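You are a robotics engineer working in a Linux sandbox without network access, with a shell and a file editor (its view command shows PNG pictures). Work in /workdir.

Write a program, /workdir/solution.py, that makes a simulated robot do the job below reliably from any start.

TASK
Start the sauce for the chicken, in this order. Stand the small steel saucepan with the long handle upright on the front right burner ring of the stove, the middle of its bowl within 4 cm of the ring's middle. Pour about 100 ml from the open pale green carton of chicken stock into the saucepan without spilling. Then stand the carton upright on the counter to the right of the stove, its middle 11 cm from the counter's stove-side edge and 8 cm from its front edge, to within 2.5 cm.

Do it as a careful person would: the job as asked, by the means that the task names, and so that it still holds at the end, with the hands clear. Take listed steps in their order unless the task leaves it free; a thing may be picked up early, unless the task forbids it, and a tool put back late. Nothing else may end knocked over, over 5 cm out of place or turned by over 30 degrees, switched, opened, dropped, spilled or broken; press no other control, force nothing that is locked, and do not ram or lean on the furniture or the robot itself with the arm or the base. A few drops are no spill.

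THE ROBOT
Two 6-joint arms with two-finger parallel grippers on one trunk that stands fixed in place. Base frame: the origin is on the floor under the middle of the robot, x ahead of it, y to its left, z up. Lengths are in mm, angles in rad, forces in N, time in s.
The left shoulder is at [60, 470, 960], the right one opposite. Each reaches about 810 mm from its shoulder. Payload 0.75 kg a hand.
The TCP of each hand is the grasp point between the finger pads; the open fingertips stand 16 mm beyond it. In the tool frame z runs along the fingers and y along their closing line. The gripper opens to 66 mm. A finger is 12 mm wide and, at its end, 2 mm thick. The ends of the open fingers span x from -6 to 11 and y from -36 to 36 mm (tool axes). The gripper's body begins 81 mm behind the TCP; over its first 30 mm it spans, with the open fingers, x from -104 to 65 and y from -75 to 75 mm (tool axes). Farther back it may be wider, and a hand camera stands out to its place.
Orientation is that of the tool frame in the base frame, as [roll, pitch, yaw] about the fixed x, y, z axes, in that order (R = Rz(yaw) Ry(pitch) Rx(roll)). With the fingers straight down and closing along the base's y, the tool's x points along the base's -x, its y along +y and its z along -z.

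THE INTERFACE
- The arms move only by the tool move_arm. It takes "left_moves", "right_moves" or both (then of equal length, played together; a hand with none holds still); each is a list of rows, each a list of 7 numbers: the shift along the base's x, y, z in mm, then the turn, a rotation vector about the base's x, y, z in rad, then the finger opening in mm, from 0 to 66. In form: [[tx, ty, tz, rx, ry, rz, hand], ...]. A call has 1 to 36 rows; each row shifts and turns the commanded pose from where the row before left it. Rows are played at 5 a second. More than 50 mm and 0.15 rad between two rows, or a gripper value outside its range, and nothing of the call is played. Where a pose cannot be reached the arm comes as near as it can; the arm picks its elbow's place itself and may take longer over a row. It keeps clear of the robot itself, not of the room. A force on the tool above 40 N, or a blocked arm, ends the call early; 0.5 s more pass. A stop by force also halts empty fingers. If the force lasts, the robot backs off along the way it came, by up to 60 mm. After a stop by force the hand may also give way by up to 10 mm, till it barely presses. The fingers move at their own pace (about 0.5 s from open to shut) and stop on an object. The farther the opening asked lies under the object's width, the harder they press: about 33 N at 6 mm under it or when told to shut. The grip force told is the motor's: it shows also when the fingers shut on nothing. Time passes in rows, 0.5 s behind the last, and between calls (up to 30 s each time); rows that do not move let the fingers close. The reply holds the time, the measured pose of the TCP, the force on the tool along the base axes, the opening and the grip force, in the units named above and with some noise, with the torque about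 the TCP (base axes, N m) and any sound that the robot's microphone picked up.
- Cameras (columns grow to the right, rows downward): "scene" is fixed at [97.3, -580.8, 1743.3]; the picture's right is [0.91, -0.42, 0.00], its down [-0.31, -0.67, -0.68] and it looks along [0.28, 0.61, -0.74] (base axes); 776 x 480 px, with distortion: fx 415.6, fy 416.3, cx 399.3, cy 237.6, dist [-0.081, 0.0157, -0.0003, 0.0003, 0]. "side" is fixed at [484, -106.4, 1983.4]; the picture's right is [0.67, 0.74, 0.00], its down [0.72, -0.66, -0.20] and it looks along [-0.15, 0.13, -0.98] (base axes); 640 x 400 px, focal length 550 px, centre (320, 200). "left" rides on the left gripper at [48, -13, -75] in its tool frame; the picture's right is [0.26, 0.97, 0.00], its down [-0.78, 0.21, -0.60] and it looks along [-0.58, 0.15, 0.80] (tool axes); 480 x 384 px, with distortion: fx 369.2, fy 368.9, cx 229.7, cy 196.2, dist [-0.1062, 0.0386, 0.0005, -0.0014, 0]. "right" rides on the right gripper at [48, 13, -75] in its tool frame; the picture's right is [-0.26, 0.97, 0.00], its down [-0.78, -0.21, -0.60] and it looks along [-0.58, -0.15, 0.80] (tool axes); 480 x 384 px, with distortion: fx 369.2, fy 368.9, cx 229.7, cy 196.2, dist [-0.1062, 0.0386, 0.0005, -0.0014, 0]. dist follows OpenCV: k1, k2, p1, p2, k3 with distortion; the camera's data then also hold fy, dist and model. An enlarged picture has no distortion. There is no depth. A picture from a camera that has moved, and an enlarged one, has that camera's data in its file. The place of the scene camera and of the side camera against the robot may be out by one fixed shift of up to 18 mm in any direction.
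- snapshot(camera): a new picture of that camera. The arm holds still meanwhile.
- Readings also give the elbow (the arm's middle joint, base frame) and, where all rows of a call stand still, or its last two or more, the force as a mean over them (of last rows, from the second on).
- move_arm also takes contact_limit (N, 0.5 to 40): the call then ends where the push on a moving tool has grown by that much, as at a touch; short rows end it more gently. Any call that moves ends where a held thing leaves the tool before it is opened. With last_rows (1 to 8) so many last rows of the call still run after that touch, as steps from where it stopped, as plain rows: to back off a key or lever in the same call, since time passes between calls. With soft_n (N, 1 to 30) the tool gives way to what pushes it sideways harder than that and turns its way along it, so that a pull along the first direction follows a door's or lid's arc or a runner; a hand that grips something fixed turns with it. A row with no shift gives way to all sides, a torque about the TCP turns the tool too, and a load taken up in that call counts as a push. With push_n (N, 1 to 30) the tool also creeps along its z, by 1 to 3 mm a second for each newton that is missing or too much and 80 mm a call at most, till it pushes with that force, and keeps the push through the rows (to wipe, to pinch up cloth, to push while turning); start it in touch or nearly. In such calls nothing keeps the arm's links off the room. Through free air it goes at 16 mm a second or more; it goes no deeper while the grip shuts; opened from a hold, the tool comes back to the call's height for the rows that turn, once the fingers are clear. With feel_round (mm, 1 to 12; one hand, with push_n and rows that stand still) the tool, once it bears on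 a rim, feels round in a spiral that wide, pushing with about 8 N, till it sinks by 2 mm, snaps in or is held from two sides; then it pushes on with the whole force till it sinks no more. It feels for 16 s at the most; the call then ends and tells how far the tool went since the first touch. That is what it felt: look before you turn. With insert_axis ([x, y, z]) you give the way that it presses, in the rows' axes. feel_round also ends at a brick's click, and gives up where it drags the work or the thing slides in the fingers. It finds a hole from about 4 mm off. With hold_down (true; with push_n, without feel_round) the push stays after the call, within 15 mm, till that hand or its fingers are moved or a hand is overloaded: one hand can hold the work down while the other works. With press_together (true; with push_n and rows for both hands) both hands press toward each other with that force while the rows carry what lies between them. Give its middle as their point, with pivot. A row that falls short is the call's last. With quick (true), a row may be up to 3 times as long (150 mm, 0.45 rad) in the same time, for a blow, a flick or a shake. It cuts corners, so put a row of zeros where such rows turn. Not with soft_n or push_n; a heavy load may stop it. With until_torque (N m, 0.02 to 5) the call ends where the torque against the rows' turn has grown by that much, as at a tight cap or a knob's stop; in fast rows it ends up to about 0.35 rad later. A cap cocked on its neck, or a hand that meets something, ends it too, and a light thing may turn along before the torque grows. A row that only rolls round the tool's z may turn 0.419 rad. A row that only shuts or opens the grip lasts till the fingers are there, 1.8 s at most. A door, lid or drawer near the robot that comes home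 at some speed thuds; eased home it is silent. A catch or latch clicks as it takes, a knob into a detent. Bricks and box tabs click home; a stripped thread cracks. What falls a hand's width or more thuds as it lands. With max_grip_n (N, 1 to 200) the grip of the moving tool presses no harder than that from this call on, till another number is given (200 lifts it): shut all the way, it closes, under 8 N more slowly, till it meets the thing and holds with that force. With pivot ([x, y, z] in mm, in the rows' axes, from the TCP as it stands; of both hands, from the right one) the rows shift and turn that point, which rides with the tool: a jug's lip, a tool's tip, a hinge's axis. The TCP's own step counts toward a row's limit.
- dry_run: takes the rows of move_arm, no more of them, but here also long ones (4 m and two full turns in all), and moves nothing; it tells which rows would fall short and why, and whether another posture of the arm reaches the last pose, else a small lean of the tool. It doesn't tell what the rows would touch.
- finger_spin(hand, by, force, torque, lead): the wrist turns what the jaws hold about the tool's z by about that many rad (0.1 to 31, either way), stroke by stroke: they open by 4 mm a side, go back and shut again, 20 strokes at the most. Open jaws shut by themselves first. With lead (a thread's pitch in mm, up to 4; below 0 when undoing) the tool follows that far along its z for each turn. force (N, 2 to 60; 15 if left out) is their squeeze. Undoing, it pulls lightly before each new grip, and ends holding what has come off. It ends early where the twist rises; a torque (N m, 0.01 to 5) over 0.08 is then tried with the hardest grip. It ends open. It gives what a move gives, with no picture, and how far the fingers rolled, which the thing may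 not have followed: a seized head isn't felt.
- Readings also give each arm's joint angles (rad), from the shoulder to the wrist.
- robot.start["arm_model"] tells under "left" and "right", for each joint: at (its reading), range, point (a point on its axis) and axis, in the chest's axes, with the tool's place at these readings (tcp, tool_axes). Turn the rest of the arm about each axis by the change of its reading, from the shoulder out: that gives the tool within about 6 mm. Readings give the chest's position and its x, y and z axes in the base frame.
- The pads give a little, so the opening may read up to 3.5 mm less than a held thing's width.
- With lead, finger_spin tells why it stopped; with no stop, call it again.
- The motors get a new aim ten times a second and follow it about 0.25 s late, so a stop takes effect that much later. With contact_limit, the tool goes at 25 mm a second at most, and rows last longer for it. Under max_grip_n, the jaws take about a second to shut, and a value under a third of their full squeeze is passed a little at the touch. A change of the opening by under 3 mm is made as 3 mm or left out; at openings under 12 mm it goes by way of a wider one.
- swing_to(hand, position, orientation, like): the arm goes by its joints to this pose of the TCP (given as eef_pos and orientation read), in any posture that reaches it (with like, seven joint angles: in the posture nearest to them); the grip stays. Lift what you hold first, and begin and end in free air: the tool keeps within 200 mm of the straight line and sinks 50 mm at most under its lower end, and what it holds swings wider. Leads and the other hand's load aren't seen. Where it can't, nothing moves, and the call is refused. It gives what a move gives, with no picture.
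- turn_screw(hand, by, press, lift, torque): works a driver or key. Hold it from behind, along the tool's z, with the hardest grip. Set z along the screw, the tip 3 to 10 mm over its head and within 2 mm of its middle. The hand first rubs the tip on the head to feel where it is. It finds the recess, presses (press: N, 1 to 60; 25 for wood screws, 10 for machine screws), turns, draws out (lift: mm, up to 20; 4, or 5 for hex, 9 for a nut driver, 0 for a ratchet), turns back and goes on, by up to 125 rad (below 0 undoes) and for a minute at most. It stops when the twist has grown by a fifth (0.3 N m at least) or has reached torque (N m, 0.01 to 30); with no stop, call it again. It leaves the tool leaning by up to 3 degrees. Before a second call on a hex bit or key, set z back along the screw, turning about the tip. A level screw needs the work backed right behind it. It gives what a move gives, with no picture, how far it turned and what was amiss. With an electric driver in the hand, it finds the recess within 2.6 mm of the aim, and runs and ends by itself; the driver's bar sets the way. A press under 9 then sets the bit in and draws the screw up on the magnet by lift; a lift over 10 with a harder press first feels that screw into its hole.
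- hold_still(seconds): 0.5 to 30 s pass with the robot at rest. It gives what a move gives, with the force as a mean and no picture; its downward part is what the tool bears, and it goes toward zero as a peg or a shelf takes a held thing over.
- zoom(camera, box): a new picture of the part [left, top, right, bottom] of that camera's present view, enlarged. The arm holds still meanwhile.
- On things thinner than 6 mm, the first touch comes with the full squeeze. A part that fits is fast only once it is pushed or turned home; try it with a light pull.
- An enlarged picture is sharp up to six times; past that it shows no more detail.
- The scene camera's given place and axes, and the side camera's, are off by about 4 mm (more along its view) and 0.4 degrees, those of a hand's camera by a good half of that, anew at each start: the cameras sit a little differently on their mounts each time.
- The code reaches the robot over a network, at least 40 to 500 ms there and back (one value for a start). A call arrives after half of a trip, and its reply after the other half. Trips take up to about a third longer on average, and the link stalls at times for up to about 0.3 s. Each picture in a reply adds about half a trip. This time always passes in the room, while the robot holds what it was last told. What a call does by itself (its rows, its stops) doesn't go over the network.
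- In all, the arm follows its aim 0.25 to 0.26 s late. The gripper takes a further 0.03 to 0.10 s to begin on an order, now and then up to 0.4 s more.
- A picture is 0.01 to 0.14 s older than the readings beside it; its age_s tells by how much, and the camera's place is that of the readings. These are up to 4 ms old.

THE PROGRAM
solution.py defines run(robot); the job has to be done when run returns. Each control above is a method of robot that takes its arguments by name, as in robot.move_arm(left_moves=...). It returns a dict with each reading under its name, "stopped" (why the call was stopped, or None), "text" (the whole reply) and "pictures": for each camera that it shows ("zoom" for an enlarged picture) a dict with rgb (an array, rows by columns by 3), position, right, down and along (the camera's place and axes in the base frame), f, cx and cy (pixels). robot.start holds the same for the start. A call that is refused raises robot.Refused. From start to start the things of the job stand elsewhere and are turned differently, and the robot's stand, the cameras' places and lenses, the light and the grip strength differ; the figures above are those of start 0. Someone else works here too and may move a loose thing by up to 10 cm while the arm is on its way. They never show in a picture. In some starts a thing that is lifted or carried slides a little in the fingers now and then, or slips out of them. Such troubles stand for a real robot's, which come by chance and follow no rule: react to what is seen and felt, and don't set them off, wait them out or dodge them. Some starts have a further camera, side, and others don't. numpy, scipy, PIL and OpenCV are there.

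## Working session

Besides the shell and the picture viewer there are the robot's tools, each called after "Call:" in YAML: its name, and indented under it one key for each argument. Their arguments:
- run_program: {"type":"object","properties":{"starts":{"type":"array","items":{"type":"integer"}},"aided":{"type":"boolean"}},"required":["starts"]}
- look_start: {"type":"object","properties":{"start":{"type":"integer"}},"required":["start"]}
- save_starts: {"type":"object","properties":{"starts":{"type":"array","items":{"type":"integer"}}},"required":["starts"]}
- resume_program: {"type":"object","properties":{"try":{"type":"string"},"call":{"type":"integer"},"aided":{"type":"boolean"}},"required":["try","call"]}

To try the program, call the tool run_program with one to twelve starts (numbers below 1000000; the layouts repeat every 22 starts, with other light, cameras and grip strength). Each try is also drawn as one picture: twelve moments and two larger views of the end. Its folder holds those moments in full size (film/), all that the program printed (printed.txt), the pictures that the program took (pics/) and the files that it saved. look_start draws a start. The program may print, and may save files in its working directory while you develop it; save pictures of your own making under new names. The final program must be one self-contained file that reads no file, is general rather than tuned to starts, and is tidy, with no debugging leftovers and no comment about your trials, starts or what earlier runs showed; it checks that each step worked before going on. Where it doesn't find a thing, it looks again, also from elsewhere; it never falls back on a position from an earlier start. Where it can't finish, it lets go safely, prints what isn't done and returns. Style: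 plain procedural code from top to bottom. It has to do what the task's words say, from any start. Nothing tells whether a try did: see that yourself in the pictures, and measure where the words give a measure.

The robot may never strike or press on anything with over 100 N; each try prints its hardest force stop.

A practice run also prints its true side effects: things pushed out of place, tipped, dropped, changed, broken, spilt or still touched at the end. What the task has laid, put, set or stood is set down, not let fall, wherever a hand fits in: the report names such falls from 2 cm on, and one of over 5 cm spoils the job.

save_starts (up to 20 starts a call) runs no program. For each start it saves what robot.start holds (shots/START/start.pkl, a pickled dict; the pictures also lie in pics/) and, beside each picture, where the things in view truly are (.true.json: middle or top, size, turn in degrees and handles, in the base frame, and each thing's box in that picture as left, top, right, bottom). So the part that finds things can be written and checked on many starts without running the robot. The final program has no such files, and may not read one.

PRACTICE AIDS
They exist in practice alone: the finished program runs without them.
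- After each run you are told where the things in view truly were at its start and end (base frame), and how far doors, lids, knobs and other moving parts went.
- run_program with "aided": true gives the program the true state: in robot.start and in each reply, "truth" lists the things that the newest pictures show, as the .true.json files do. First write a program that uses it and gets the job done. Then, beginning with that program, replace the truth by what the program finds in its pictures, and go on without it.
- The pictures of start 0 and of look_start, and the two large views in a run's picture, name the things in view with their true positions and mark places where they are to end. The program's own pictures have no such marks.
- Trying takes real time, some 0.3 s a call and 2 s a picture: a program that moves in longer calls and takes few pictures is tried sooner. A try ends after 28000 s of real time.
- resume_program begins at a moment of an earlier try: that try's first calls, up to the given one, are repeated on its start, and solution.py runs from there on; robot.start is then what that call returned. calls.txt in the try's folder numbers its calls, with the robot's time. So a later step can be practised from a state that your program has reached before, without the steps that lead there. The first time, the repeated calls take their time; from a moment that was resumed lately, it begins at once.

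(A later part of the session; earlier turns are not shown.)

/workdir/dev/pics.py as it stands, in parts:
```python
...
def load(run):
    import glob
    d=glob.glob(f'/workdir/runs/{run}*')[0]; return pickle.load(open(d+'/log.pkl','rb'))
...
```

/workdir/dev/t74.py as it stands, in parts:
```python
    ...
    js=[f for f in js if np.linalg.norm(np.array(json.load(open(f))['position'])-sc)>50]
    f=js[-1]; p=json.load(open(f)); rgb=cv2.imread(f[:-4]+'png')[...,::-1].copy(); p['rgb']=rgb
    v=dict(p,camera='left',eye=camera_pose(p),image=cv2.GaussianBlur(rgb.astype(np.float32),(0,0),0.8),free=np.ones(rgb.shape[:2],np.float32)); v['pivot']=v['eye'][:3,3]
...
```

View /workdir/dev/m1.png

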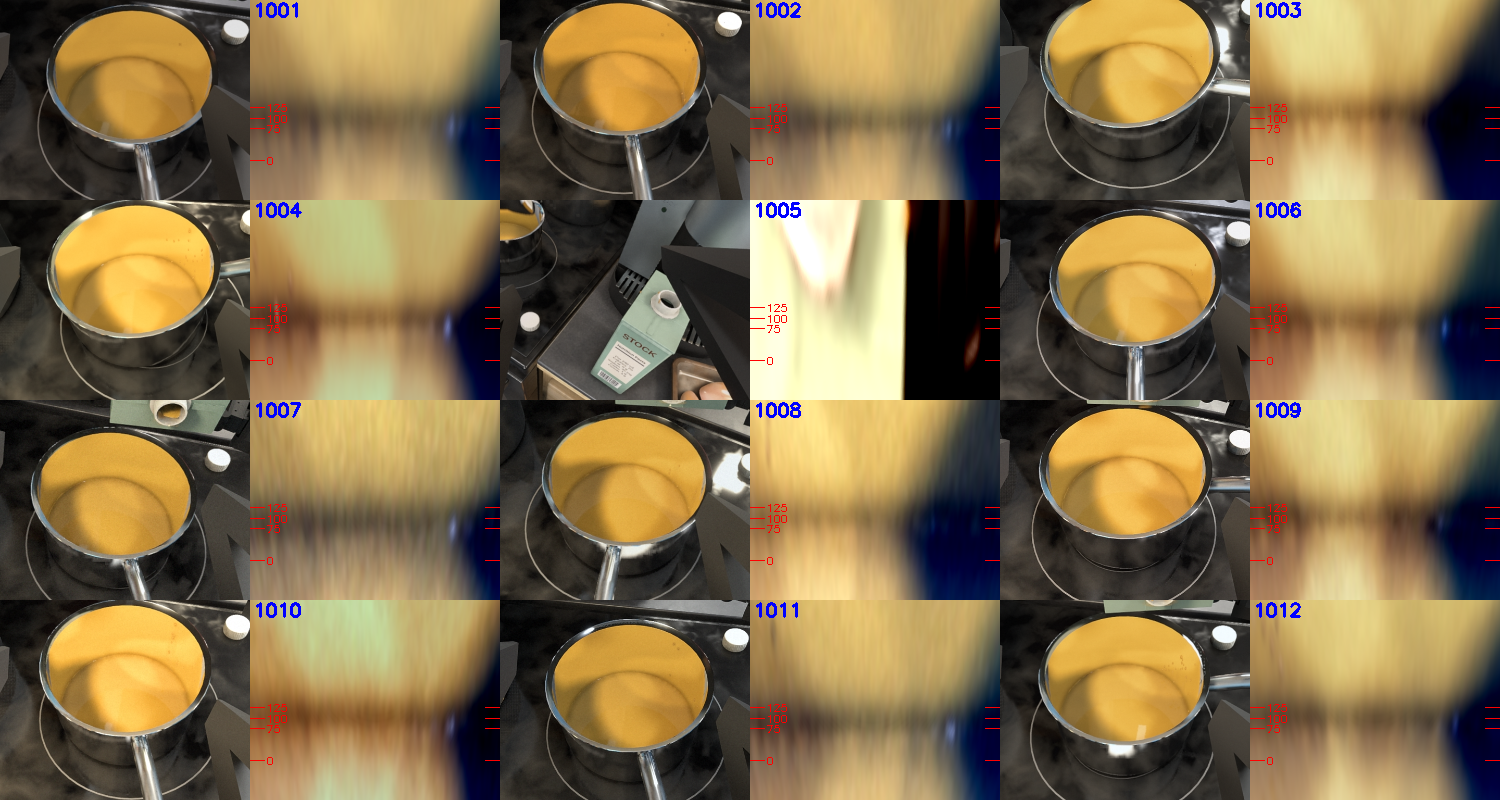

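View /workdir/runs/026_start1003/film.png

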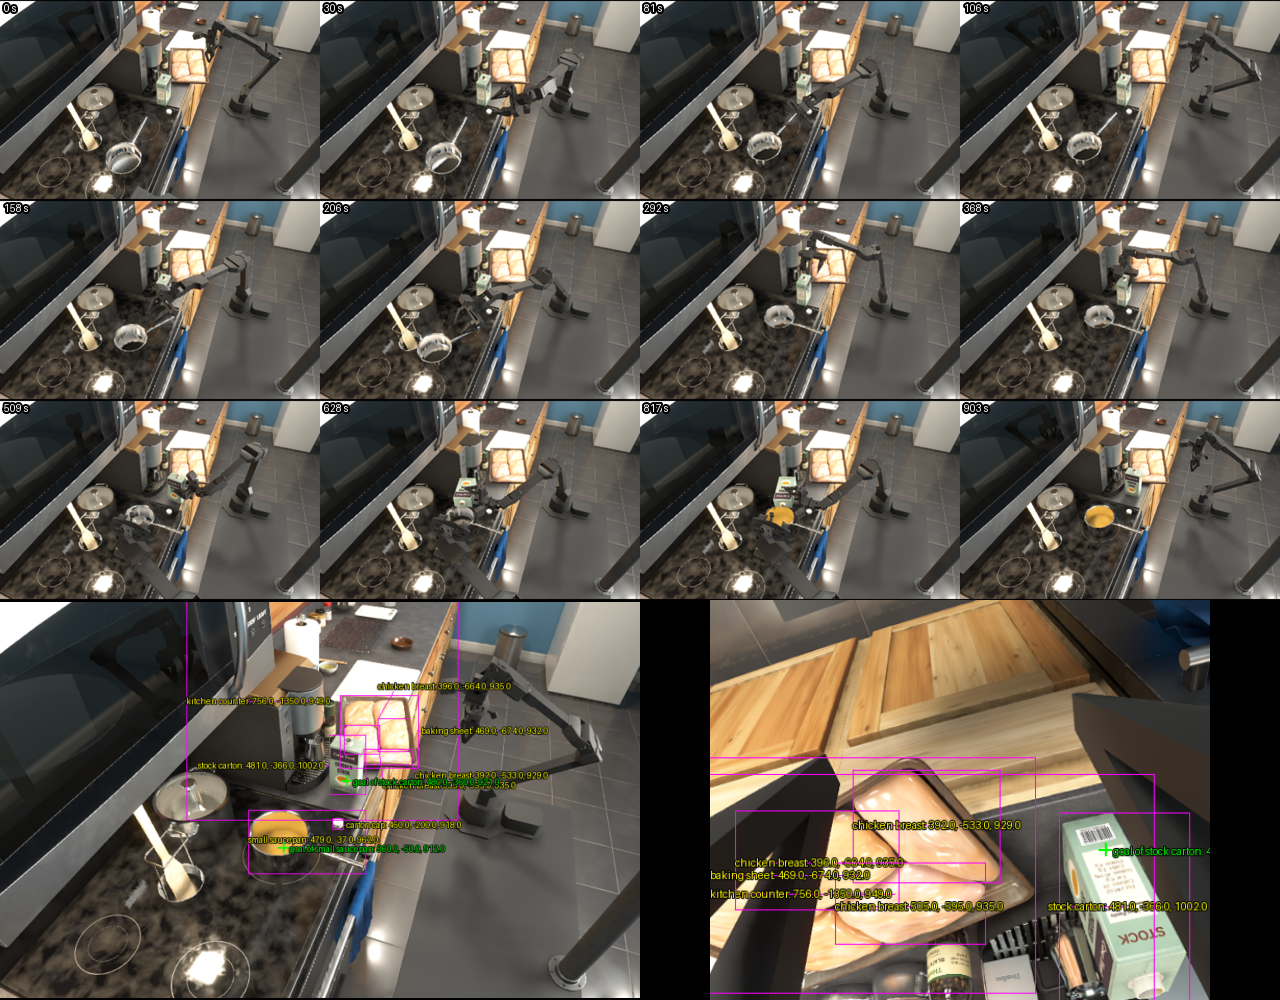

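```bash
cd /workdir && export OMP_NUM_THREADS=1 && grep -v "s move_arm$\|s zoom$\|s snapshot$" runs/026_start1003/calls.txt runs/026_start1004/calls.txt | cut -c1-220 | head; python3 - <<'EOF'
s=open('dev/t74.py').read()
s=s.replace("""    f=js[-1]; p=json.load(open(f));""","""    P=[np.array(json.load(open(f))['position']) for f in js]; mid=np.median(P,0); js=[f for f,q in zip(js,P) if np.linalg.norm(q-mid)<30]
    for f in js[-int((sys.argv+['1'])[2]):]: todo.append((d,f))
for d,f in todo:
    p=json.load(open(f));""").replace("ims=[]","ims=[]; todo=[]")
open('dev/t74.py','w').write(s)
EOF
python3 dev/t74.py 026_start1005 3;  python3 dev/t74.py 026_start1003 9
```

```text
026_start1005 417_zoom.json rim 0.86 ml 82
026_start1005 430_zoom.json rim 0.88 ml 104
026_start1005 444_zoom.json rim 0.91 ml 113
026_start1003 510_zoom.json rim 0.56 ml None
026_start1003 514_zoom.json rim 0.92 ml None
026_start1003 526_zoom.json rim 0.58 ml None
026_start1003 530_zoom.json rim 0.65 ml 57
026_start1003 542_zoom.json rim 0.68 ml 157
026_start1003 547_zoom.json rim 0.67 ml None
026_start1003 560_zoom.json rim 0.92 ml 91
026_start1003 574_zoom.json rim 0.96 ml 104
026_start1003 588_zoom.json rim 0.96 ml 116
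```

View /workdir/dev/m1.png

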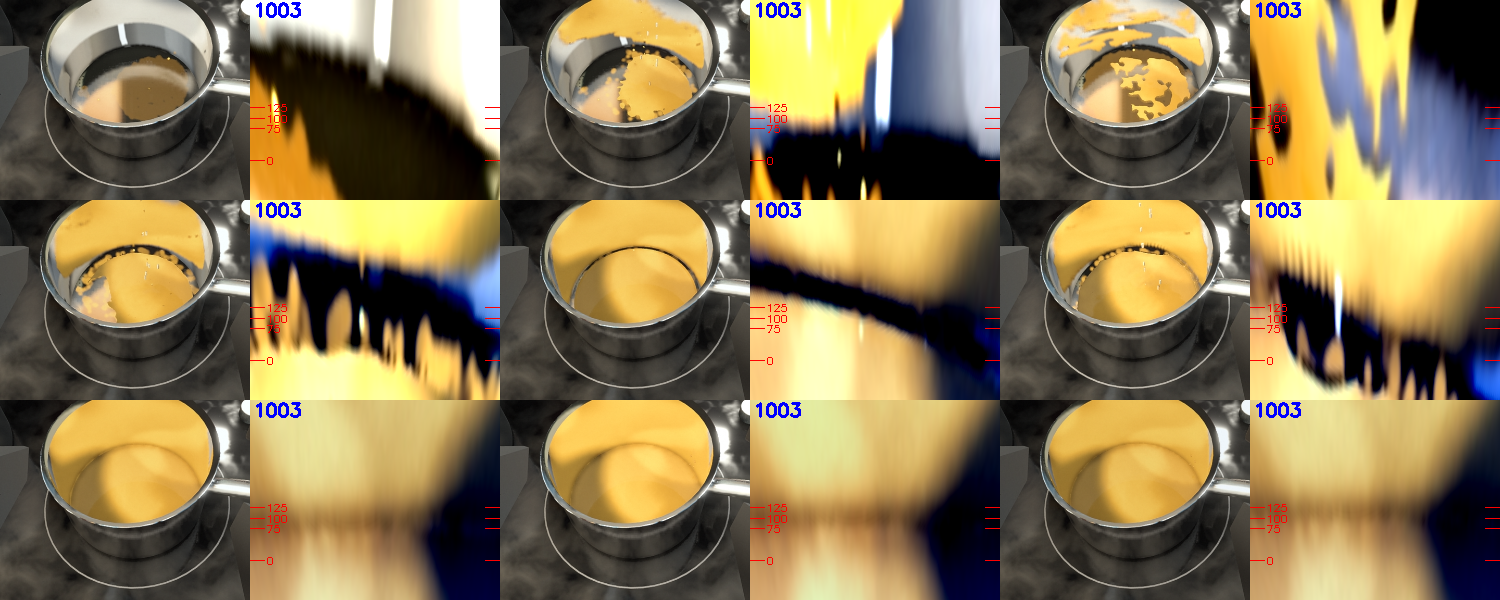

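Call:
run_program:
  starts: [2201,2202,2203,2204,2205,2206,2207,2208,2209,2210,2230,2232]

```text
start 2201: the program ran to its end; ended at 729 s after 468 calls; force stops 2, the hardest at 40 N; side effects: none; picture: runs/027_start2201/film.png
truly, at the start (base frame, mm): small saucepan middle [508.0, 104.0, 962.0], turned -91.0 degrees; front right burner top [610.0, 0.0, 912.0], turned -90.0 degrees; stock carton middle [562.0, -231.0, 1002.0], turned -90.0 degrees; kitchen counter middle [806.0, -1300.0, 949.0], turned -90.0 degrees; chicken breast middle [442.0, -483.0, 929.0]; chicken breast middle [446.0, -614.0, 935.0]; chicken breast middle [555.0, -545.0, 935.0]; baking sheet middle [519.0, -624.0, 932.0], turned -72.0 degrees; grinder head middle [673.0, -527.0, 1051.0], turned to 0.0 degrees (shut 0.0, open 360.0); steel milk jug middle [652.0, -366.0, 998.0], turned -85.0 degrees; chicken breast middle [506.0, -757.0, 938.0]; pepper grinder middle [673.0, -527.0, 975.0], turned -38.0 degrees; egg middle [616.0, 681.0, 938.0], turned -100.0 degrees; chicken breast middle [601.0, -699.0, 936.0]; drip grid middle [667.0, -349.0, 955.0], turned -90.0 degrees; carton cap middle [500.0, -150.0, 918.0], turned -90.0 degrees
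truly, at the end (base frame, mm): small saucepan middle [544.0, -29.0, 962.0], turned -175.0 degrees; front right burner top [610.0, 0.0, 912.0], turned -90.0 degrees; stock carton middle [531.0, -310.0, 1002.0], turned 178.0 degrees; kitchen counter middle [806.0, -1300.0, 949.0], turned -90.0 degrees; chicken breast middle [442.0, -483.0, 929.0]; chicken breast middle [446.0, -614.0, 935.0]; baking sheet middle [519.0, -624.0, 932.0], turned -72.0 degrees; chicken breast middle [555.0, -545.0, 935.0]
truly, parts that move: grinder head turns from 0 (shut) to 360 (open) degrees: 0 at the start, 0 to 0 on the way, 0 at the end; espresso power button slides from 0 (shut) to 2 (open) mm: -0 at the start, -0 to -0 on the way, -0 at the end; coffee button slides from 0 (shut) to 2 (open) mm: -0 at the start, -0 to -0 on the way, -0 at the end; microwave start button slides from 0 (shut) to 2 (open) mm: -0 at the start, -0 to -0 on the way, -0 at the end; microwave stop button slides from 0 (shut) to 2 (open) mm: -0 at the start, -0 to -0 on the way, -0 at the end; stove light button slides from 0 (shut) to 2 (open) mm: -0 at the start, -0 to -0 on the way, -0 at the end; microwave time dial turns from 0 (shut) to 300 (open) degrees: 0 at the start, 0 to 0 on the way, 0 at the end; oven door turns from 0 (shut) to 88 (open) degrees: -0 at the start, -0 to -0 on the way, -0 at the end
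Done: about 98 ml are in the pan.

start 2202: the program ran to its end; ended at 555 s after 419 calls; force stops 0; side effects: none; picture: runs/027_start2202/film.png
truly, at the start (base frame, mm): small saucepan middle [499.0, 386.0, 962.0], turned 87.0 degrees; front right burner top [510.0, 100.0, 912.0], turned -90.0 degrees; stock carton middle [462.0, -131.0, 1002.0], turned -90.0 degrees; kitchen counter middle [706.0, -1200.0, 949.0], turned -90.0 degrees; chicken breast middle [346.0, -514.0, 935.0]; chicken breast middle [342.0, -383.0, 929.0]; baking sheet middle [419.0, -524.0, 932.0], turned -72.0 degrees; chicken breast middle [455.0, -445.0, 935.0]; grinder head middle [573.0, -427.0, 1051.0], turned to 0.0 degrees (shut 0.0, open 360.0); hot water knob middle [579.0, -348.0, 1173.0], turned to 0.0 degrees (shut 0.0, open 90.0); chicken breast middle [406.0, -657.0, 938.0]; chicken breast middle [501.0, -599.0, 936.0]; pepper grinder middle [573.0, -427.0, 975.0], turned -38.0 degrees; steel milk jug middle [552.0, -266.0, 998.0], turned -85.0 degrees; carton cap middle [400.0, -50.0, 918.0], turned -90.0 degrees; drip grid middle [567.0, -249.0, 955.0], turned -90.0 degrees
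truly, at the end (base frame, mm): small saucepan middle [475.0, 179.0, 962.0], turned 113.0 degrees; front right burner top [510.0, 100.0, 912.0], turned -90.0 degrees; stock carton middle [428.0, -220.0, 1002.0], turned 178.0 degrees; kitchen counter middle [706.0, -1200.0, 949.0], turned -90.0 degrees; chicken breast middle [346.0, -514.0, 935.0]; chicken breast middle [342.0, -383.0, 929.0]; baking sheet middle [419.0, -524.0, 932.0], turned -72.0 degrees; chicken breast middle [455.0, -445.0, 935.0]; chicken breast middle [406.0, -657.0, 938.0]; chicken breast middle [501.0, -599.0, 936.0]; grinder head middle [573.0, -427.0, 1051.0], turned to 0.0 degrees (shut 0.0, open 360.0); hot water knob middle [579.0, -348.0, 1173.0], turned to 0.0 degrees (shut 0.0, open 90.0); pepper grinder middle [573.0, -427.0, 975.0], turned -38.0 degrees
truly, parts that move: grinder head turns from 0 (shut) to 360 (open) degrees: 0 at the start, 0 to 0 on the way, 0 at the end; hot water knob turns from 0 (shut) to 90 (open) degrees: 0 at the start, 0 to 0 on the way, 0 at the end; microwave stop button slides from 0 (shut) to 2 (open) mm: -0 at the start, -0 to -0 on the way, -0 at the end; microwave start button slides from 0 (shut) to 2 (open) mm: -0 at the start, -0 to -0 on the way, -0 at the end; stove light button slides from 0 (shut) to 2 (open) mm: -0 at the start, -0 to -0 on the way, -0 at the end; microwave time dial turns from 0 (shut) to 300 (open) degrees: 0 at the start, 0 to 0 on the way, 0 at the end; coffee button slides from 0 (shut) to 2 (open) mm: -0 at the start, -0 to -0 on the way, -0 at the end; espresso power button slides from 0 (shut) to 2 (open) mm: -0 at the start, -0 to -0 on the way, -0 at the end
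Done: about 95 ml are in the pan.

start 2203: the program ran to its end; ended at 768 s after 502 calls; force stops 0; side effects: none; picture: runs/027_start2203/film.png
truly, at the start (base frame, mm): small saucepan middle [457.0, 187.0, 962.0], turned 93.0 degrees; front right burner top [510.0, -100.0, 912.0], turned -90.0 degrees; stock carton middle [462.0, -331.0, 1002.0], turned -90.0 degrees; kitchen counter middle [706.0, -1400.0, 949.0], turned -90.0 degrees; carton cap middle [400.0, -250.0, 918.0], turned -90.0 degrees; egg middle [516.0, 581.0, 938.0], turned -100.0 degrees; egg middle [516.0, 636.0, 938.0], turned -102.0 degrees; egg dish middle [550.0, 600.0, 925.0], turned -90.0 degrees; egg middle [589.0, 581.0, 938.0], turned -103.0 degrees; egg middle [589.0, 636.0, 938.0], turned -104.0 degrees; microwave stop button middle [587.0, -213.0, 1464.0], slid to -0.0 (shut 0.0, open 2.0); microwave start button middle [587.0, -165.0, 1464.0], slid to -0.0 (shut 0.0, open 2.0); stove light button middle [587.0, -260.0, 1464.0], slid to -0.0 (shut 0.0, open 2.0); steel milk jug middle [552.0, -466.0, 998.0], turned -85.0 degrees; glass oil bottle middle [575.0, 780.0, 1048.0], turned -50.0 degrees; microwave time dial middle [577.0, -213.0, 1548.0], turned to 0.0 degrees (shut 0.0, open 300.0)
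truly, at the end (base frame, mm): small saucepan middle [489.0, -24.0, 962.0], turned 110.0 degrees; front right burner top [510.0, -100.0, 912.0], turned -90.0 degrees; stock carton middle [430.0, -422.0, 1002.0], turned 179.0 degrees; kitchen counter middle [706.0, -1400.0, 949.0], turned -90.0 degrees; chicken breast middle [342.0, -583.0, 929.0]; chicken breast middle [346.0, -715.0, 935.0]; carton cap middle [400.0, -250.0, 918.0], turned -90.0 degrees; chicken breast middle [454.0, -645.0, 935.0]; steel milk jug middle [552.0, -466.0, 998.0], turned -85.0 degrees; baking sheet middle [419.0, -724.0, 932.0], turned -73.0 degrees; egg middle [516.0, 581.0, 938.0], turned -100.0 degrees; hot water knob middle [579.0, -548.0, 1173.0], turned to 0.0 degrees (shut 0.0, open 90.0); drip grid middle [567.0, -449.0, 955.0], turned -90.0 degrees; grinder head middle [573.0, -627.0, 1051.0], turned to 0.0 degrees (shut 0.0, open 360.0)
truly, parts that move: microwave stop button slides from 0 (shut) to 2 (open) mm: -0 at the start, -0 to -0 on the way, -0 at the end; microwave start button slides from 0 (shut) to 2 (open) mm: -0 at the start, -0 to -0 on the way, -0 at the end; stove light button slides from 0 (shut) to 2 (open) mm: -0 at the start, -0 to -0 on the way, -0 at the end; microwave time dial turns from 0 (shut) to 300 (open) degrees: 0 at the start, 0 to 0 on the way, 0 at the end; hot water knob turns from 0 (shut) to 90 (open) degrees: 0 at the start, 0 to 0 on the way, 0 at the end; grinder head turns from 0 (shut) to 360 (open) degrees: 0 at the start, 0 to 0 on the way, 0 at the end; coffee button slides from 0 (shut) to 2 (open) mm: -0 at the start, -0 to -0 on the way, -0 at the end; espresso power button slides from 0 (shut) to 2 (open) mm: -0 at the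 start, -0 to -0 on the way, -0 at the end
Trouble: the carton has slid down in the fingers.
Trouble: the carton has slid down in the fingers.
Done: about 99 ml are in the pan.

start 2204: the program ran to its end; ended at 779 s after 493 calls; force stops 0; side effects: none; picture: runs/027_start2204/film.png
truly, at the start (base frame, mm): small saucepan middle [463.0, 432.0, 962.0], turned 92.0 degrees; front right burner top [510.0, 100.0, 912.0], turned -90.0 degrees; stock carton middle [462.0, -131.0, 1002.0], turned -90.0 degrees; kitchen counter middle [706.0, -1200.0, 949.0], turned -90.0 degrees; chicken breast middle [346.0, -514.0, 935.0]; chicken breast middle [342.0, -383.0, 929.0]; baking sheet middle [419.0, -524.0, 932.0], turned -72.0 degrees; chicken breast middle [455.0, -445.0, 935.0]; grinder head middle [573.0, -427.0, 1051.0], turned to 0.0 degrees (shut 0.0, open 360.0); hot water knob middle [579.0, -348.0, 1173.0], turned to 0.0 degrees (shut 0.0, open 90.0); chicken breast middle [406.0, -657.0, 938.0]; chicken breast middle [501.0, -599.0, 936.0]; pepper grinder middle [573.0, -427.0, 975.0], turned -38.0 degrees; steel milk jug middle [552.0, -266.0, 998.0], turned -85.0 degrees; carton cap middle [400.0, -50.0, 918.0], turned -90.0 degrees; drip grid middle [567.0, -249.0, 955.0], turned -90.0 degrees
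truly, at the end (base frame, mm): small saucepan middle [485.0, 183.0, 962.0], turned 113.0 degrees; front right burner top [510.0, 100.0, 912.0], turned -90.0 degrees; stock carton middle [429.0, -224.0, 1002.0], turned 175.0 degrees; kitchen counter middle [706.0, -1200.0, 949.0], turned -90.0 degrees; chicken breast middle [346.0, -514.0, 935.0]; chicken breast middle [342.0, -383.0, 929.0]; baking sheet middle [419.0, -524.0, 932.0], turned -72.0 degrees; chicken breast middle [455.0, -445.0, 935.0]; chicken breast middle [406.0, -657.0, 938.0]; chicken breast middle [501.0, -599.0, 936.0]; grinder head middle [573.0, -427.0, 1051.0], turned to 0.0 degrees (shut 0.0, open 360.0); hot water knob middle [579.0, -348.0, 1173.0], turned to 0.0 degrees (shut 0.0, open 90.0); pepper grinder middle [573.0, -427.0, 975.0], turned -38.0 degrees
truly, parts that move: grinder head turns from 0 (shut) to 360 (open) degrees: 0 at the start, 0 to 0 on the way, 0 at the end; hot water knob turns from 0 (shut) to 90 (open) degrees: 0 at the start, 0 to 0 on the way, 0 at the end; espresso power button slides from 0 (shut) to 2 (open) mm: -0 at the start, -0 to -0 on the way, -0 at the end; microwave stop button slides from 0 (shut) to 2 (open) mm: -0 at the start, -0 to -0 on the way, -0 at the end; microwave start button slides from 0 (shut) to 2 (open) mm: -0 at the start, -0 to -0 on the way, -0 at the end; stove light button slides from 0 (shut) to 2 (open) mm: -0 at the start, -0 to -0 on the way, -0 at the end; microwave time dial turns from 0 (shut) to 300 (open) degrees: 0 at the start, 0 to 0 on the way, 0 at the end; oven door turns from 0 (shut) to 88 (open) degrees: -0 at the start, -0 to -0 on the way, -0 at the end
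Trouble: the carton has slid down in the fingers.
Done: about 100 ml are in the pan.

start 2205: the program ran to its end; ended at 692 s after 431 calls; force stops 0; side effects: none; picture: runs/027_start2205/film.png
truly, at the start (base frame, mm): small saucepan middle [482.0, 115.0, 962.0], turned 85.0 degrees; front right burner top [510.0, -100.0, 912.0], turned -90.0 degrees; stock carton middle [462.0, -331.0, 1002.0], turned -90.0 degrees; kitchen counter middle [706.0, -1400.0, 949.0], turned -90.0 degrees; carton cap middle [400.0, -250.0, 918.0], turned -90.0 degrees; egg middle [516.0, 581.0, 938.0], turned -100.0 degrees; egg middle [516.0, 636.0, 938.0], turned -102.0 degrees; egg dish middle [550.0, 600.0, 925.0], turned -90.0 degrees; egg middle [589.0, 581.0, 938.0], turned -103.0 degrees; microwave stop button middle [587.0, -213.0, 1464.0], slid to -0.0 (shut 0.0, open 2.0); stove light button middle [587.0, -260.0, 1464.0], slid to -0.0 (shut 0.0, open 2.0); egg middle [589.0, 636.0, 938.0], turned -104.0 degrees; steel milk jug middle [552.0, -466.0, 998.0], turned -85.0 degrees; glass oil bottle middle [575.0, 780.0, 1048.0], turned -50.0 degrees; microwave time dial middle [577.0, -213.0, 1548.0], turned to 0.0 degrees (shut 0.0, open 300.0)
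truly, at the end (base frame, mm): small saucepan middle [491.0, -26.0, 962.0], turned 110.0 degrees; front right burner top [510.0, -100.0, 912.0], turned -90.0 degrees; stock carton middle [425.0, -415.0, 1002.0], turned 179.0 degrees; kitchen counter middle [706.0, -1400.0, 949.0], turned -90.0 degrees; chicken breast middle [342.0, -583.0, 929.0]; chicken breast middle [346.0, -715.0, 935.0]; carton cap middle [400.0, -250.0, 918.0], turned -90.0 degrees; chicken breast middle [454.0, -645.0, 935.0]; steel milk jug middle [552.0, -466.0, 998.0], turned -85.0 degrees; egg middle [516.0, 581.0, 938.0], turned -100.0 degrees; baking sheet middle [419.0, -724.0, 932.0], turned -73.0 degrees; egg middle [516.0, 636.0, 938.0], turned -102.0 degrees; coffee button middle [589.0, -349.0, 1132.0], slid to -0.0 (shut 0.0, open 2.0); espresso power button middle [589.0, -349.0, 1182.0], slid to -0.0 (shut 0.0, open 2.0); drip grid middle [567.0, -449.0, 955.0], turned -90.0 degrees; grinder head middle [573.0, -627.0, 1051.0], turned to 0.0 degrees (shut 0.0, open 360.0)
truly, parts that move: microwave stop button slides from 0 (shut) to 2 (open) mm: -0 at the start, -0 to -0 on the way, -0 at the end; stove light button slides from 0 (shut) to 2 (open) mm: -0 at the start, -0 to -0 on the way, -0 at the end; microwave time dial turns from 0 (shut) to 300 (open) degrees: 0 at the start, 0 to 0 on the way, 0 at the end; grinder head turns from 0 (shut) to 360 (open) degrees: 0 at the start, 0 to 0 on the way, 0 at the end; coffee button slides from 0 (shut) to 2 (open) mm: -0 at the start, -0 to -0 on the way, -0 at the end; espresso power button slides from 0 (shut) to 2 (open) mm: -0 at the start, -0 to -0 on the way, -0 at the end; baking drawer slides from 0 (shut) to 420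 (open) mm: 0 at the start, 0 to 0 on the way, 0 at the end; microwave door turns from 0 (shut) to 92 (open) degrees: 0 at the start, 0 to 0 on the way, 0 at the end
Done: about 103 ml are in the pan.

start 2206: the program ran to its end; ended at 614 s after 426 calls; force stops 0; side effects: none; picture: runs/027_start2206/film.png
truly, at the start (base frame, mm): small saucepan middle [424.0, 164.0, 962.0], turned -88.0 degrees; front right burner top [510.0, 100.0, 912.0], turned -90.0 degrees; stock carton middle [462.0, -131.0, 1002.0], turned -90.0 degrees; kitchen counter middle [706.0, -1200.0, 949.0], turned -90.0 degrees; chicken breast middle [346.0, -514.0, 935.0]; chicken breast middle [342.0, -383.0, 929.0]; baking sheet middle [419.0, -524.0, 932.0], turned -72.0 degrees; chicken breast middle [455.0, -445.0, 935.0]; grinder head middle [573.0, -427.0, 1051.0], turned to 0.0 degrees (shut 0.0, open 360.0); hot water knob middle [579.0, -348.0, 1173.0], turned to 0.0 degrees (shut 0.0, open 90.0); chicken breast middle [406.0, -657.0, 938.0]; chicken breast middle [501.0, -599.0, 936.0]; pepper grinder middle [573.0, -427.0, 975.0], turned -38.0 degrees; steel milk jug middle [552.0, -266.0, 998.0], turned -85.0 degrees; drip grid middle [567.0, -249.0, 955.0], turned -90.0 degrees; drip tray middle [567.0, -249.0, 934.0], turned -90.0 degrees
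truly, at the end (base frame, mm): small saucepan middle [492.0, 161.0, 962.0], turned 110.0 degrees; front right burner top [510.0, 100.0, 912.0], turned -90.0 degrees; stock carton middle [425.0, -226.0, 1002.0], turned 176.0 degrees; kitchen counter middle [706.0, -1200.0, 949.0], turned -90.0 degrees; chicken breast middle [346.0, -514.0, 935.0]; chicken breast middle [342.0, -383.0, 929.0]; baking sheet middle [419.0, -524.0, 932.0], turned -72.0 degrees; chicken breast middle [455.0, -445.0, 935.0]; chicken breast middle [406.0, -657.0, 938.0]; chicken breast middle [501.0, -599.0, 936.0]; grinder head middle [573.0, -427.0, 1051.0], turned to 0.0 degrees (shut 0.0, open 360.0); hot water knob middle [579.0, -348.0, 1173.0], turned to 0.0 degrees (shut 0.0, open 90.0); pepper grinder middle [573.0, -427.0, 975.0], turned -38.0 degrees
truly, parts that move: grinder head turns from 0 (shut) to 360 (open) degrees: 0 at the start, 0 to 0 on the way, 0 at the end; hot water knob turns from 0 (shut) to 90 (open) degrees: 0 at the start, 0 to 0 on the way, 0 at the end; coffee button slides from 0 (shut) to 2 (open) mm: -0 at the start, -0 to -0 on the way, -0 at the end; espresso power button slides from 0 (shut) to 2 (open) mm: -0 at the start, -0 to -0 on the way, -0 at the end; microwave stop button slides from 0 (shut) to 2 (open) mm: -0 at the start, -0 to -0 on the way, -0 at the end; microwave start button slides from 0 (shut) to 2 (open) mm: -0 at the start, -0 to -0 on the way, -0 at the end; stove light button slides from 0 (shut) to 2 (open) mm: -0 at the start, -0 to -0 on the way, -0 at the end; microwave time dial turns from 0 (shut) to 300 (open) degrees: 0 at the start, 0 to 0 on the way, 0 at the end
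Done: about 95 ml are in the pan.

start 2207: the program ran to its end; ended at 716 s after 418 calls; force stops 0; side effects: none; picture: runs/027_start2207/film.png
truly, at the start (base frame, mm): small saucepan middle [486.0, 185.0, 962.0], turned -94.0 degrees; front right burner top [510.0, 100.0, 912.0], turned -90.0 degrees; stock carton middle [462.0, -131.0, 1002.0], turned -90.0 degrees; kitchen counter middle [706.0, -1200.0, 949.0], turned -90.0 degrees; chicken breast middle [346.0, -514.0, 935.0]; chicken breast middle [342.0, -383.0, 929.0]; baking sheet middle [419.0, -524.0, 932.0], turned -72.0 degrees; chicken breast middle [455.0, -445.0, 935.0]; grinder head middle [573.0, -427.0, 1051.0], turned to 0.0 degrees (shut 0.0, open 360.0); hot water knob middle [579.0, -348.0, 1173.0], turned to 0.0 degrees (shut 0.0, open 90.0); chicken breast middle [406.0, -657.0, 938.0]; chicken breast middle [501.0, -599.0, 936.0]; pepper grinder middle [573.0, -427.0, 975.0], turned -38.0 degrees; steel milk jug middle [552.0, -266.0, 998.0], turned -85.0 degrees; drip grid middle [567.0, -249.0, 955.0], turned -90.0 degrees; drip tray middle [567.0, -249.0, 934.0], turned -90.0 degrees
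truly, at the end (base frame, mm): small saucepan middle [484.0, 171.0, 962.0], turned 109.0 degrees; front right burner top [510.0, 100.0, 912.0], turned -90.0 degrees; stock carton middle [431.0, -202.0, 1002.0], turned -179.0 degrees; kitchen counter middle [706.0, -1200.0, 949.0], turned -90.0 degrees; chicken breast middle [346.0, -514.0, 935.0]; chicken breast middle [342.0, -383.0, 929.0]; baking sheet middle [419.0, -524.0, 932.0], turned -72.0 degrees; chicken breast middle [455.0, -445.0, 935.0]; chicken breast middle [406.0, -657.0, 938.0]; chicken breast middle [501.0, -599.0, 936.0]; grinder head middle [573.0, -427.0, 1051.0], turned to 0.0 degrees (shut 0.0, open 360.0); hot water knob middle [579.0, -348.0, 1173.0], turned to 0.0 degrees (shut 0.0, open 90.0); pepper grinder middle [573.0, -427.0, 975.0], turned -38.0 degrees
truly, parts that move: grinder head turns from 0 (shut) to 360 (open) degrees: 0 at the start, 0 to 0 on the way, 0 at the end; hot water knob turns from 0 (shut) to 90 (open) degrees: 0 at the start, 0 to 0 on the way, 0 at the end; coffee button slides from 0 (shut) to 2 (open) mm: -0 at the start, -0 to -0 on the way, -0 at the end; espresso power button slides from 0 (shut) to 2 (open) mm: -0 at the start, -0 to -0 on the way, -0 at the end; microwave stop button slides from 0 (shut) to 2 (open) mm: -0 at the start, -0 to -0 on the way, -0 at the end; microwave start button slides from 0 (shut) to 2 (open) mm: -0 at the start, -0 to -0 on the way, -0 at the end; stove light button slides from 0 (shut) to 2 (open) mm: -0 at the start, -0 to -0 on the way, -0 at the end; microwave time dial turns from 0 (shut) to 300 (open) degrees: 0 at the start, 0 to 0 on the way, 0 at the end
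Trouble: the pan is not where it was.
Done: about 97 ml are in the pan.

start 2208: the program ran to its end; ended at 625 s after 421 calls; force stops 0; side effects: none; picture: runs/027_start2208/film.png
truly, at the start (base frame, mm): small saucepan middle [556.0, 348.0, 962.0], turned 95.0 degrees; front right burner top [560.0, 150.0, 912.0], turned -90.0 degrees; stock carton middle [512.0, -81.0, 1002.0], turned -90.0 degrees; kitchen counter middle [756.0, -1150.0, 949.0], turned -90.0 degrees; chicken breast middle [396.0, -464.0, 935.0]; chicken breast middle [392.0, -333.0, 929.0]; baking sheet middle [469.0, -474.0, 932.0], turned -72.0 degrees; chicken breast middle [456.0, -607.0, 938.0]; chicken breast middle [505.0, -395.0, 935.0]; chicken breast middle [551.0, -549.0, 936.0]; grinder head middle [623.0, -377.0, 1051.0], turned to 0.0 degrees (shut 0.0, open 360.0); pepper grinder middle [623.0, -377.0, 975.0], turned -38.0 degrees; carton cap middle [450.0, 0.0, 918.0], turned -90.0 degrees; steel milk jug middle [602.0, -216.0, 998.0], turned -85.0 degrees
truly, at the end (base frame, mm): small saucepan middle [522.0, 217.0, 962.0], turned 114.0 degrees; front right burner top [560.0, 150.0, 912.0], turned -90.0 degrees; stock carton middle [479.0, -157.0, 1002.0], turned 180.0 degrees; kitchen counter middle [756.0, -1150.0, 949.0], turned -90.0 degrees; chicken breast middle [396.0, -464.0, 935.0]; chicken breast middle [392.0, -333.0, 929.0]; baking sheet middle [469.0, -474.0, 932.0], turned -72.0 degrees; chicken breast middle [456.0, -607.0, 938.0]; chicken breast middle [505.0, -395.0, 935.0]; chicken breast middle [551.0, -549.0, 936.0]
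truly, parts that move: grinder head turns from 0 (shut) to 360 (open) degrees: 0 at the start, 0 to 0 on the way, 0 at the end; espresso power button slides from 0 (shut) to 2 (open) mm: -0 at the start, -0 to -0 on the way, -0 at the end; microwave stop button slides from 0 (shut) to 2 (open) mm: -0 at the start, -0 to -0 on the way, -0 at the end; stove light button slides from 0 (shut) to 2 (open) mm: -0 at the start, -0 to -0 on the way, -0 at the end; microwave time dial turns from 0 (shut) to 300 (open) degrees: 0 at the start, 0 to 0 on the way, 0 at the end; coffee button slides from 0 (shut) to 2 (open) mm: -0 at the start, -0 to -0 on the way, -0 at the end; baking drawer slides from 0 (shut) to 420 (open) mm: 0 at the start, 0 to 0 on the way, 0 at the end; hot water knob turns from 0 (shut) to 90 (open) degrees: 0 at the start, 0 to 0 on the way, 0 at the end
Done: about 95 ml are in the pan.

start 2209: the program ran to its end; ended at 511 s after 383 calls; force stops 0; side effects: none; picture: runs/027_start2209/film.png
truly, at the start (base frame, mm): small saucepan middle [475.0, 192.0, 962.0], turned -86.0 degrees; front right burner top [510.0, 50.0, 912.0], turned -90.0 degrees; stock carton middle [462.0, -181.0, 1002.0], turned -90.0 degrees; kitchen counter middle [706.0, -1250.0, 949.0], turned -90.0 degrees; chicken breast middle [342.0, -433.0, 929.0]; chicken breast middle [346.0, -564.0, 935.0]; chicken breast middle [455.0, -495.0, 935.0]; baking sheet middle [419.0, -574.0, 932.0], turned -72.0 degrees; grinder head middle [573.0, -477.0, 1051.0], turned to 0.0 degrees (shut 0.0, open 360.0); pepper grinder middle [573.0, -477.0, 975.0], turned -38.0 degrees; chicken breast middle [406.0, -707.0, 938.0]; steel milk jug middle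 [552.0, -316.0, 998.0], turned -85.0 degrees; chicken breast middle [501.0, -649.0, 936.0]; drip grid middle [567.0, -299.0, 955.0], turned -90.0 degrees; espresso power button middle [589.0, -199.0, 1182.0], slid to -0.0 (shut 0.0, open 2.0); drip tray middle [567.0, -299.0, 934.0], turned -90.0 degrees
truly, at the end (base frame, mm): small saucepan middle [426.0, 66.0, 962.0], turned 163.0 degrees; front right burner top [510.0, 50.0, 912.0], turned -90.0 degrees; stock carton middle [428.0, -264.0, 1002.0], turned -178.0 degrees; kitchen counter middle [706.0, -1250.0, 949.0], turned -90.0 degrees; chicken breast middle [342.0, -433.0, 929.0]; chicken breast middle [346.0, -564.0, 935.0]; baking sheet middle [419.0, -574.0, 932.0], turned -72.0 degrees; chicken breast middle [455.0, -495.0, 935.0]; chicken breast middle [406.0, -707.0, 938.0]; grinder head middle [573.0, -477.0, 1051.0], turned to 0.0 degrees (shut 0.0, open 360.0); chicken breast middle [501.0, -649.0, 936.0]; pepper grinder middle [573.0, -477.0, 975.0], turned -38.0 degrees; steel milk jug middle [552.0, -316.0, 998.0], turned -85.0 degrees
truly, parts that move: grinder head turns from 0 (shut) to 360 (open) degrees: 0 at the start, 0 to 0 on the way, 0 at the end; espresso power button slides from 0 (shut) to 2 (open) mm: -0 at the start, -0 to -0 on the way, -0 at the end; microwave stop button slides from 0 (shut) to 2 (open) mm: -0 at the start, -0 to -0 on the way, -0 at the end; microwave start button slides from 0 (shut) to 2 (open) mm: -0 at the start, -0 to -0 on the way, -0 at the end; stove light button slides from 0 (shut) to 2 (open) mm: -0 at the start, -0 to -0 on the way, -0 at the end; microwave time dial turns from 0 (shut) to 300 (open) degrees: 0 at the start, 0 to 0 on the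 way, 0 at the end; baking drawer slides from 0 (shut) to 420 (open) mm: 0 at the start, 0 to 0 on the way, 0 at the end; coffee button slides from 0 (shut) to 2 (open) mm: -0 at the start, -0 to -0 on the way, -0 at the end
Done: about 97 ml are in the pan.

start 2210: the program did not end by itself; ended at 13867 s after 17727 calls; force stops 76, the hardest at 40 N; side effects: stock is still touched; picture: runs/027_start2210/film.png
truly, at the start (base frame, mm): small saucepan middle [440.0, -170.0, 962.0], turned -93.0 degrees; front right burner top [460.0, -350.0, 912.0], turned -90.0 degrees; stock carton middle [412.0, -581.0, 1002.0], turned -90.0 degrees; kitchen counter middle [656.0, -1650.0, 949.0], turned -90.0 degrees; oil bottle stopper middle [525.0, 530.0, 1197.0], turned -50.0 degrees; glass oil bottle middle [525.0, 530.0, 1048.0], turned -50.0 degrees; egg middle [466.0, 386.0, 938.0], turned -102.0 degrees; egg middle [466.0, 331.0, 938.0], turned -100.0 degrees; mill crank middle [583.0, 520.0, 1271.0], turned to -0.0 degrees (shut 0.0, open 360.0); egg dish middle [500.0, 350.0, 925.0], turned -90.0 degrees; egg middle [539.0, 386.0, 938.0], turned -104.0 degrees; carton cap middle [350.0, -500.0, 918.0], turned -90.0 degrees; wooden pepper mill middle [625.0, 520.0, 1079.0], turned -82.0 degrees; egg middle [538.0, 331.0, 938.0], turned -103.0 degrees; espresso power button middle [539.0, -599.0, 1182.0], slid to -0.0 (shut 0.0, open 2.0); microwave start button middle [537.0, -415.0, 1464.0], slid to -0.0 (shut 0.0, open 2.0)
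truly, at the end (base frame, mm): small saucepan middle [415.0, -293.0, 962.0], turned 133.0 degrees; front right burner top [460.0, -350.0, 912.0], turned -90.0 degrees; stock carton middle [362.0, -548.0, 1033.0], turned -14.0 degrees; kitchen counter middle [656.0, -1650.0, 949.0], turned -90.0 degrees; carton cap middle [336.0, -490.0, 918.0], turned -87.0 degrees; steel milk jug middle [502.0, -716.0, 998.0], turned -85.0 degrees; drip grid middle [517.0, -699.0, 955.0], turned -90.0 degrees; drip tray middle [517.0, -699.0, 934.0], turned -90.0 degrees; coffee button middle [539.0, -599.0, 1132.0], slid to -0.0 (shut 0.0, open 2.0); espresso power button middle [539.0, -599.0, 1182.0], slid to -0.0 (shut 0.0, open 2.0); chicken breast middle [292.0, -833.0, 929.0]; wooden spatula middle [664.0, -150.0, 1082.0], turned -90.0 degrees; microwave door middle [555.0, -89.0, 1536.0], turned to 0.0 degrees (shut 0.0, open 92.0); blue dish towel middle [237.0, -378.0, 681.0], its own corners [[228.0, -281.0, 528.0], [205.0, -469.0, 528.0], [245.0, -435.0, 533.0], [262.0, -318.0, 525.0]], 10% lying open; chicken breast middle [404.0, -895.0, 935.0]; baking drawer middle [518.0, -773.0, 745.0], slid to 0.0 (shut 0.0, open 420.0)
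truly, parts that move: mill crank turns from 0 (shut) to 360 (open) degrees: -0 at the start, -0 to -0 on the way, -0 at the end; espresso power button slides from 0 (shut) to 2 (open) mm: -0 at the start, -0 to -0 on the way, -0 at the end; microwave start button slides from 0 (shut) to 2 (open) mm: -0 at the start, -0 to -0 on the way, -0 at the end; coffee button slides from 0 (shut) to 2 (open) mm: -0 at the start, -0 to -0 on the way, -0 at the end; microwave stop button slides from 0 (shut) to 2 (open) mm: -0 at the start, -0 to -0 on the way, -0 at the end; stove light button slides from 0 (shut) to 2 (open) mm: -0 at the start, -0 to -0 on the way, -0 at the end; hot water knob turns from 0 (shut) to 90 (open) degrees: 0 at the start, 0 to 0 on the way, 0 at the end; grinder head turns from 0 (shut) to 360 (open) degrees: 0 at the start, 0 to 0 on the way, 0 at the end

start 2230: the program ran to its end; ended at 598 s after 447 calls; force stops 0; side effects: none; picture: runs/027_start2230/film.png
truly, at the start (base frame, mm): small saucepan middle [556.0, 348.0, 962.0], turned 95.0 degrees; front right burner top [560.0, 150.0, 912.0], turned -90.0 degrees; stock carton middle [512.0, -81.0, 1002.0], turned -90.0 degrees; kitchen counter middle [756.0, -1150.0, 949.0], turned -90.0 degrees; chicken breast middle [396.0, -464.0, 935.0]; chicken breast middle [392.0, -333.0, 929.0]; baking sheet middle [469.0, -474.0, 932.0], turned -72.0 degrees; chicken breast middle [456.0, -607.0, 938.0]; chicken breast middle [505.0, -395.0, 935.0]; chicken breast middle [551.0, -549.0, 936.0]; grinder head middle [623.0, -377.0, 1051.0], turned to 0.0 degrees (shut 0.0, open 360.0); pepper grinder middle [623.0, -377.0, 975.0], turned -38.0 degrees; steel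 milk jug middle [602.0, -216.0, 998.0], turned -85.0 degrees
truly, at the end (base frame, mm): small saucepan middle [520.0, 216.0, 962.0], turned 114.0 degrees; front right burner top [560.0, 150.0, 912.0], turned -90.0 degrees; stock carton middle [480.0, -153.0, 1002.0], turned -179.0 degrees; kitchen counter middle [756.0, -1150.0, 949.0], turned -90.0 degrees; chicken breast middle [396.0, -464.0, 935.0]; chicken breast middle [392.0, -333.0, 929.0]; baking sheet middle [469.0, -474.0, 932.0], turned -72.0 degrees; chicken breast middle [456.0, -607.0, 938.0]; chicken breast middle [505.0, -395.0, 935.0]; chicken breast middle [551.0, -549.0, 936.0]
truly, parts that move: grinder head turns from 0 (shut) to 360 (open) degrees: 0 at the start, 0 to 0 on the way, 0 at the end; microwave start button slides from 0 (shut) to 2 (open) mm: -0 at the start, -0 to -0 on the way, -0 at the end; microwave stop button slides from 0 (shut) to 2 (open) mm: -0 at the start, -0 to -0 on the way, -0 at the end; stove light button slides from 0 (shut) to 2 (open) mm: -0 at the start, -0 to -0 on the way, -0 at the end; microwave time dial turns from 0 (shut) to 300 (open) degrees: 0 at the start, 0 to 0 on the way, 0 at the end; microwave door turns from 0 (shut) to 92 (open) degrees: 0 at the start, 0 to 0 on the way, 0 at the end; oven door turns from 0 (shut) to 88 (open) degrees: -0 at the start, -0 to -0 on the way, -0 at the end; coffee button slides from 0 (shut) to 2 (open) mm: -0 at the start, -0 to -0 on the way, -0 at the end
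Trouble: the pan slipped out of the fingers.
Done: about 95 ml are in the pan.

start 2232: the program did not end by itself; ended at 14523 s after 16137 calls; force stops 43, the hardest at 40 N; side effects: stock/cap was pushed out of place; stock is still touched; picture: runs/027_start2232/film.png
truly, at the start (base frame, mm): small saucepan middle [440.0, -170.0, 962.0], turned -93.0 degrees; front right burner top [460.0, -350.0, 912.0], turned -90.0 degrees; stock carton middle [412.0, -581.0, 1002.0], turned -90.0 degrees; kitchen counter middle [656.0, -1650.0, 949.0], turned -90.0 degrees; oil bottle stopper middle [525.0, 530.0, 1197.0], turned -50.0 degrees; glass oil bottle middle [525.0, 530.0, 1048.0], turned -50.0 degrees; egg middle [466.0, 386.0, 938.0], turned -102.0 degrees; egg middle [466.0, 331.0, 938.0], turned -100.0 degrees; mill crank middle [583.0, 520.0, 1271.0], turned to -0.0 degrees (shut 0.0, open 360.0); egg dish middle [500.0, 350.0, 925.0], turned -90.0 degrees; egg middle [539.0, 386.0, 938.0], turned -104.0 degrees; wooden pepper mill middle [625.0, 520.0, 1079.0], turned -82.0 degrees; carton cap middle [350.0, -500.0, 918.0], turned -90.0 degrees; egg middle [538.0, 331.0, 938.0], turned -103.0 degrees; microwave start button middle [537.0, -415.0, 1464.0], slid to -0.0 (shut 0.0, open 2.0); microwave stop button middle [537.0, -463.0, 1464.0], slid to -0.0 (shut 0.0, open 2.0)
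truly, at the end (base frame, mm): small saucepan middle [412.0, -290.0, 962.0], turned 133.0 degrees; front right burner top [460.0, -350.0, 912.0], turned -90.0 degrees; stock carton middle [361.0, -547.0, 1021.0], turned -14.0 degrees; kitchen counter middle [656.0, -1650.0, 949.0], turned -90.0 degrees; carton cap middle [301.0, -507.0, 918.0], turned -49.0 degrees; steel milk jug middle [502.0, -716.0, 998.0], turned -85.0 degrees; drip grid middle [517.0, -699.0, 955.0], turned -90.0 degrees; drip tray middle [517.0, -699.0, 934.0], turned -90.0 degrees; chicken breast middle [292.0, -833.0, 929.0]; wooden spatula middle [664.0, -150.0, 1082.0], turned -90.0 degrees; microwave door middle [555.0, -89.0, 1536.0], turned to 0.0 degrees (shut 0.0, open 92.0); blue dish towel middle [237.0, -378.0, 681.0], its own corners [[228.0, -281.0, 528.0], [205.0, -469.0, 528.0], [245.0, -435.0, 533.0], [262.0, -318.0, 525.0]], 10% lying open; chicken breast middle [404.0, -895.0, 935.0]; upright spoon rest middle [640.0, -150.0, 999.0], turned -90.0 degrees; hot water knob middle [529.0, -798.0, 1173.0], turned to 0.0 degrees (shut 0.0, open 90.0); pepper grinder middle [523.0, -877.0, 975.0], turned -38.0 degrees
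truly, parts that move: mill crank turns from 0 (shut) to 360 (open) degrees: -0 at the start, -0 to -0 on the way, -0 at the end; microwave start button slides from 0 (shut) to 2 (open) mm: -0 at the start, -0 to -0 on the way, -0 at the end; microwave stop button slides from 0 (shut) to 2 (open) mm: -0 at the start, -0 to -0 on the way, -0 at the end; stove light button slides from 0 (shut) to 2 (open) mm: -0 at the start, -0 to -0 on the way, -0 at the end; espresso power button slides from 0 (shut) to 2 (open) mm: -0 at the start, -0 to -0 on the way, -0 at the end; oven door turns from 0 (shut) to 88 (open) degrees: -0 at the start, -0 to -0 on the way, -0 at the end; hot water knob turns from 0 (shut) to 90 (open) degrees: 0 at the start, 0 to 0 on the way, 0 at the end; grinder head turns from 0 (shut) to 360 (open) degrees: 0 at the start, 0 to 0 on the way, 0 at the end
Trouble: the pan is not where it was.
```

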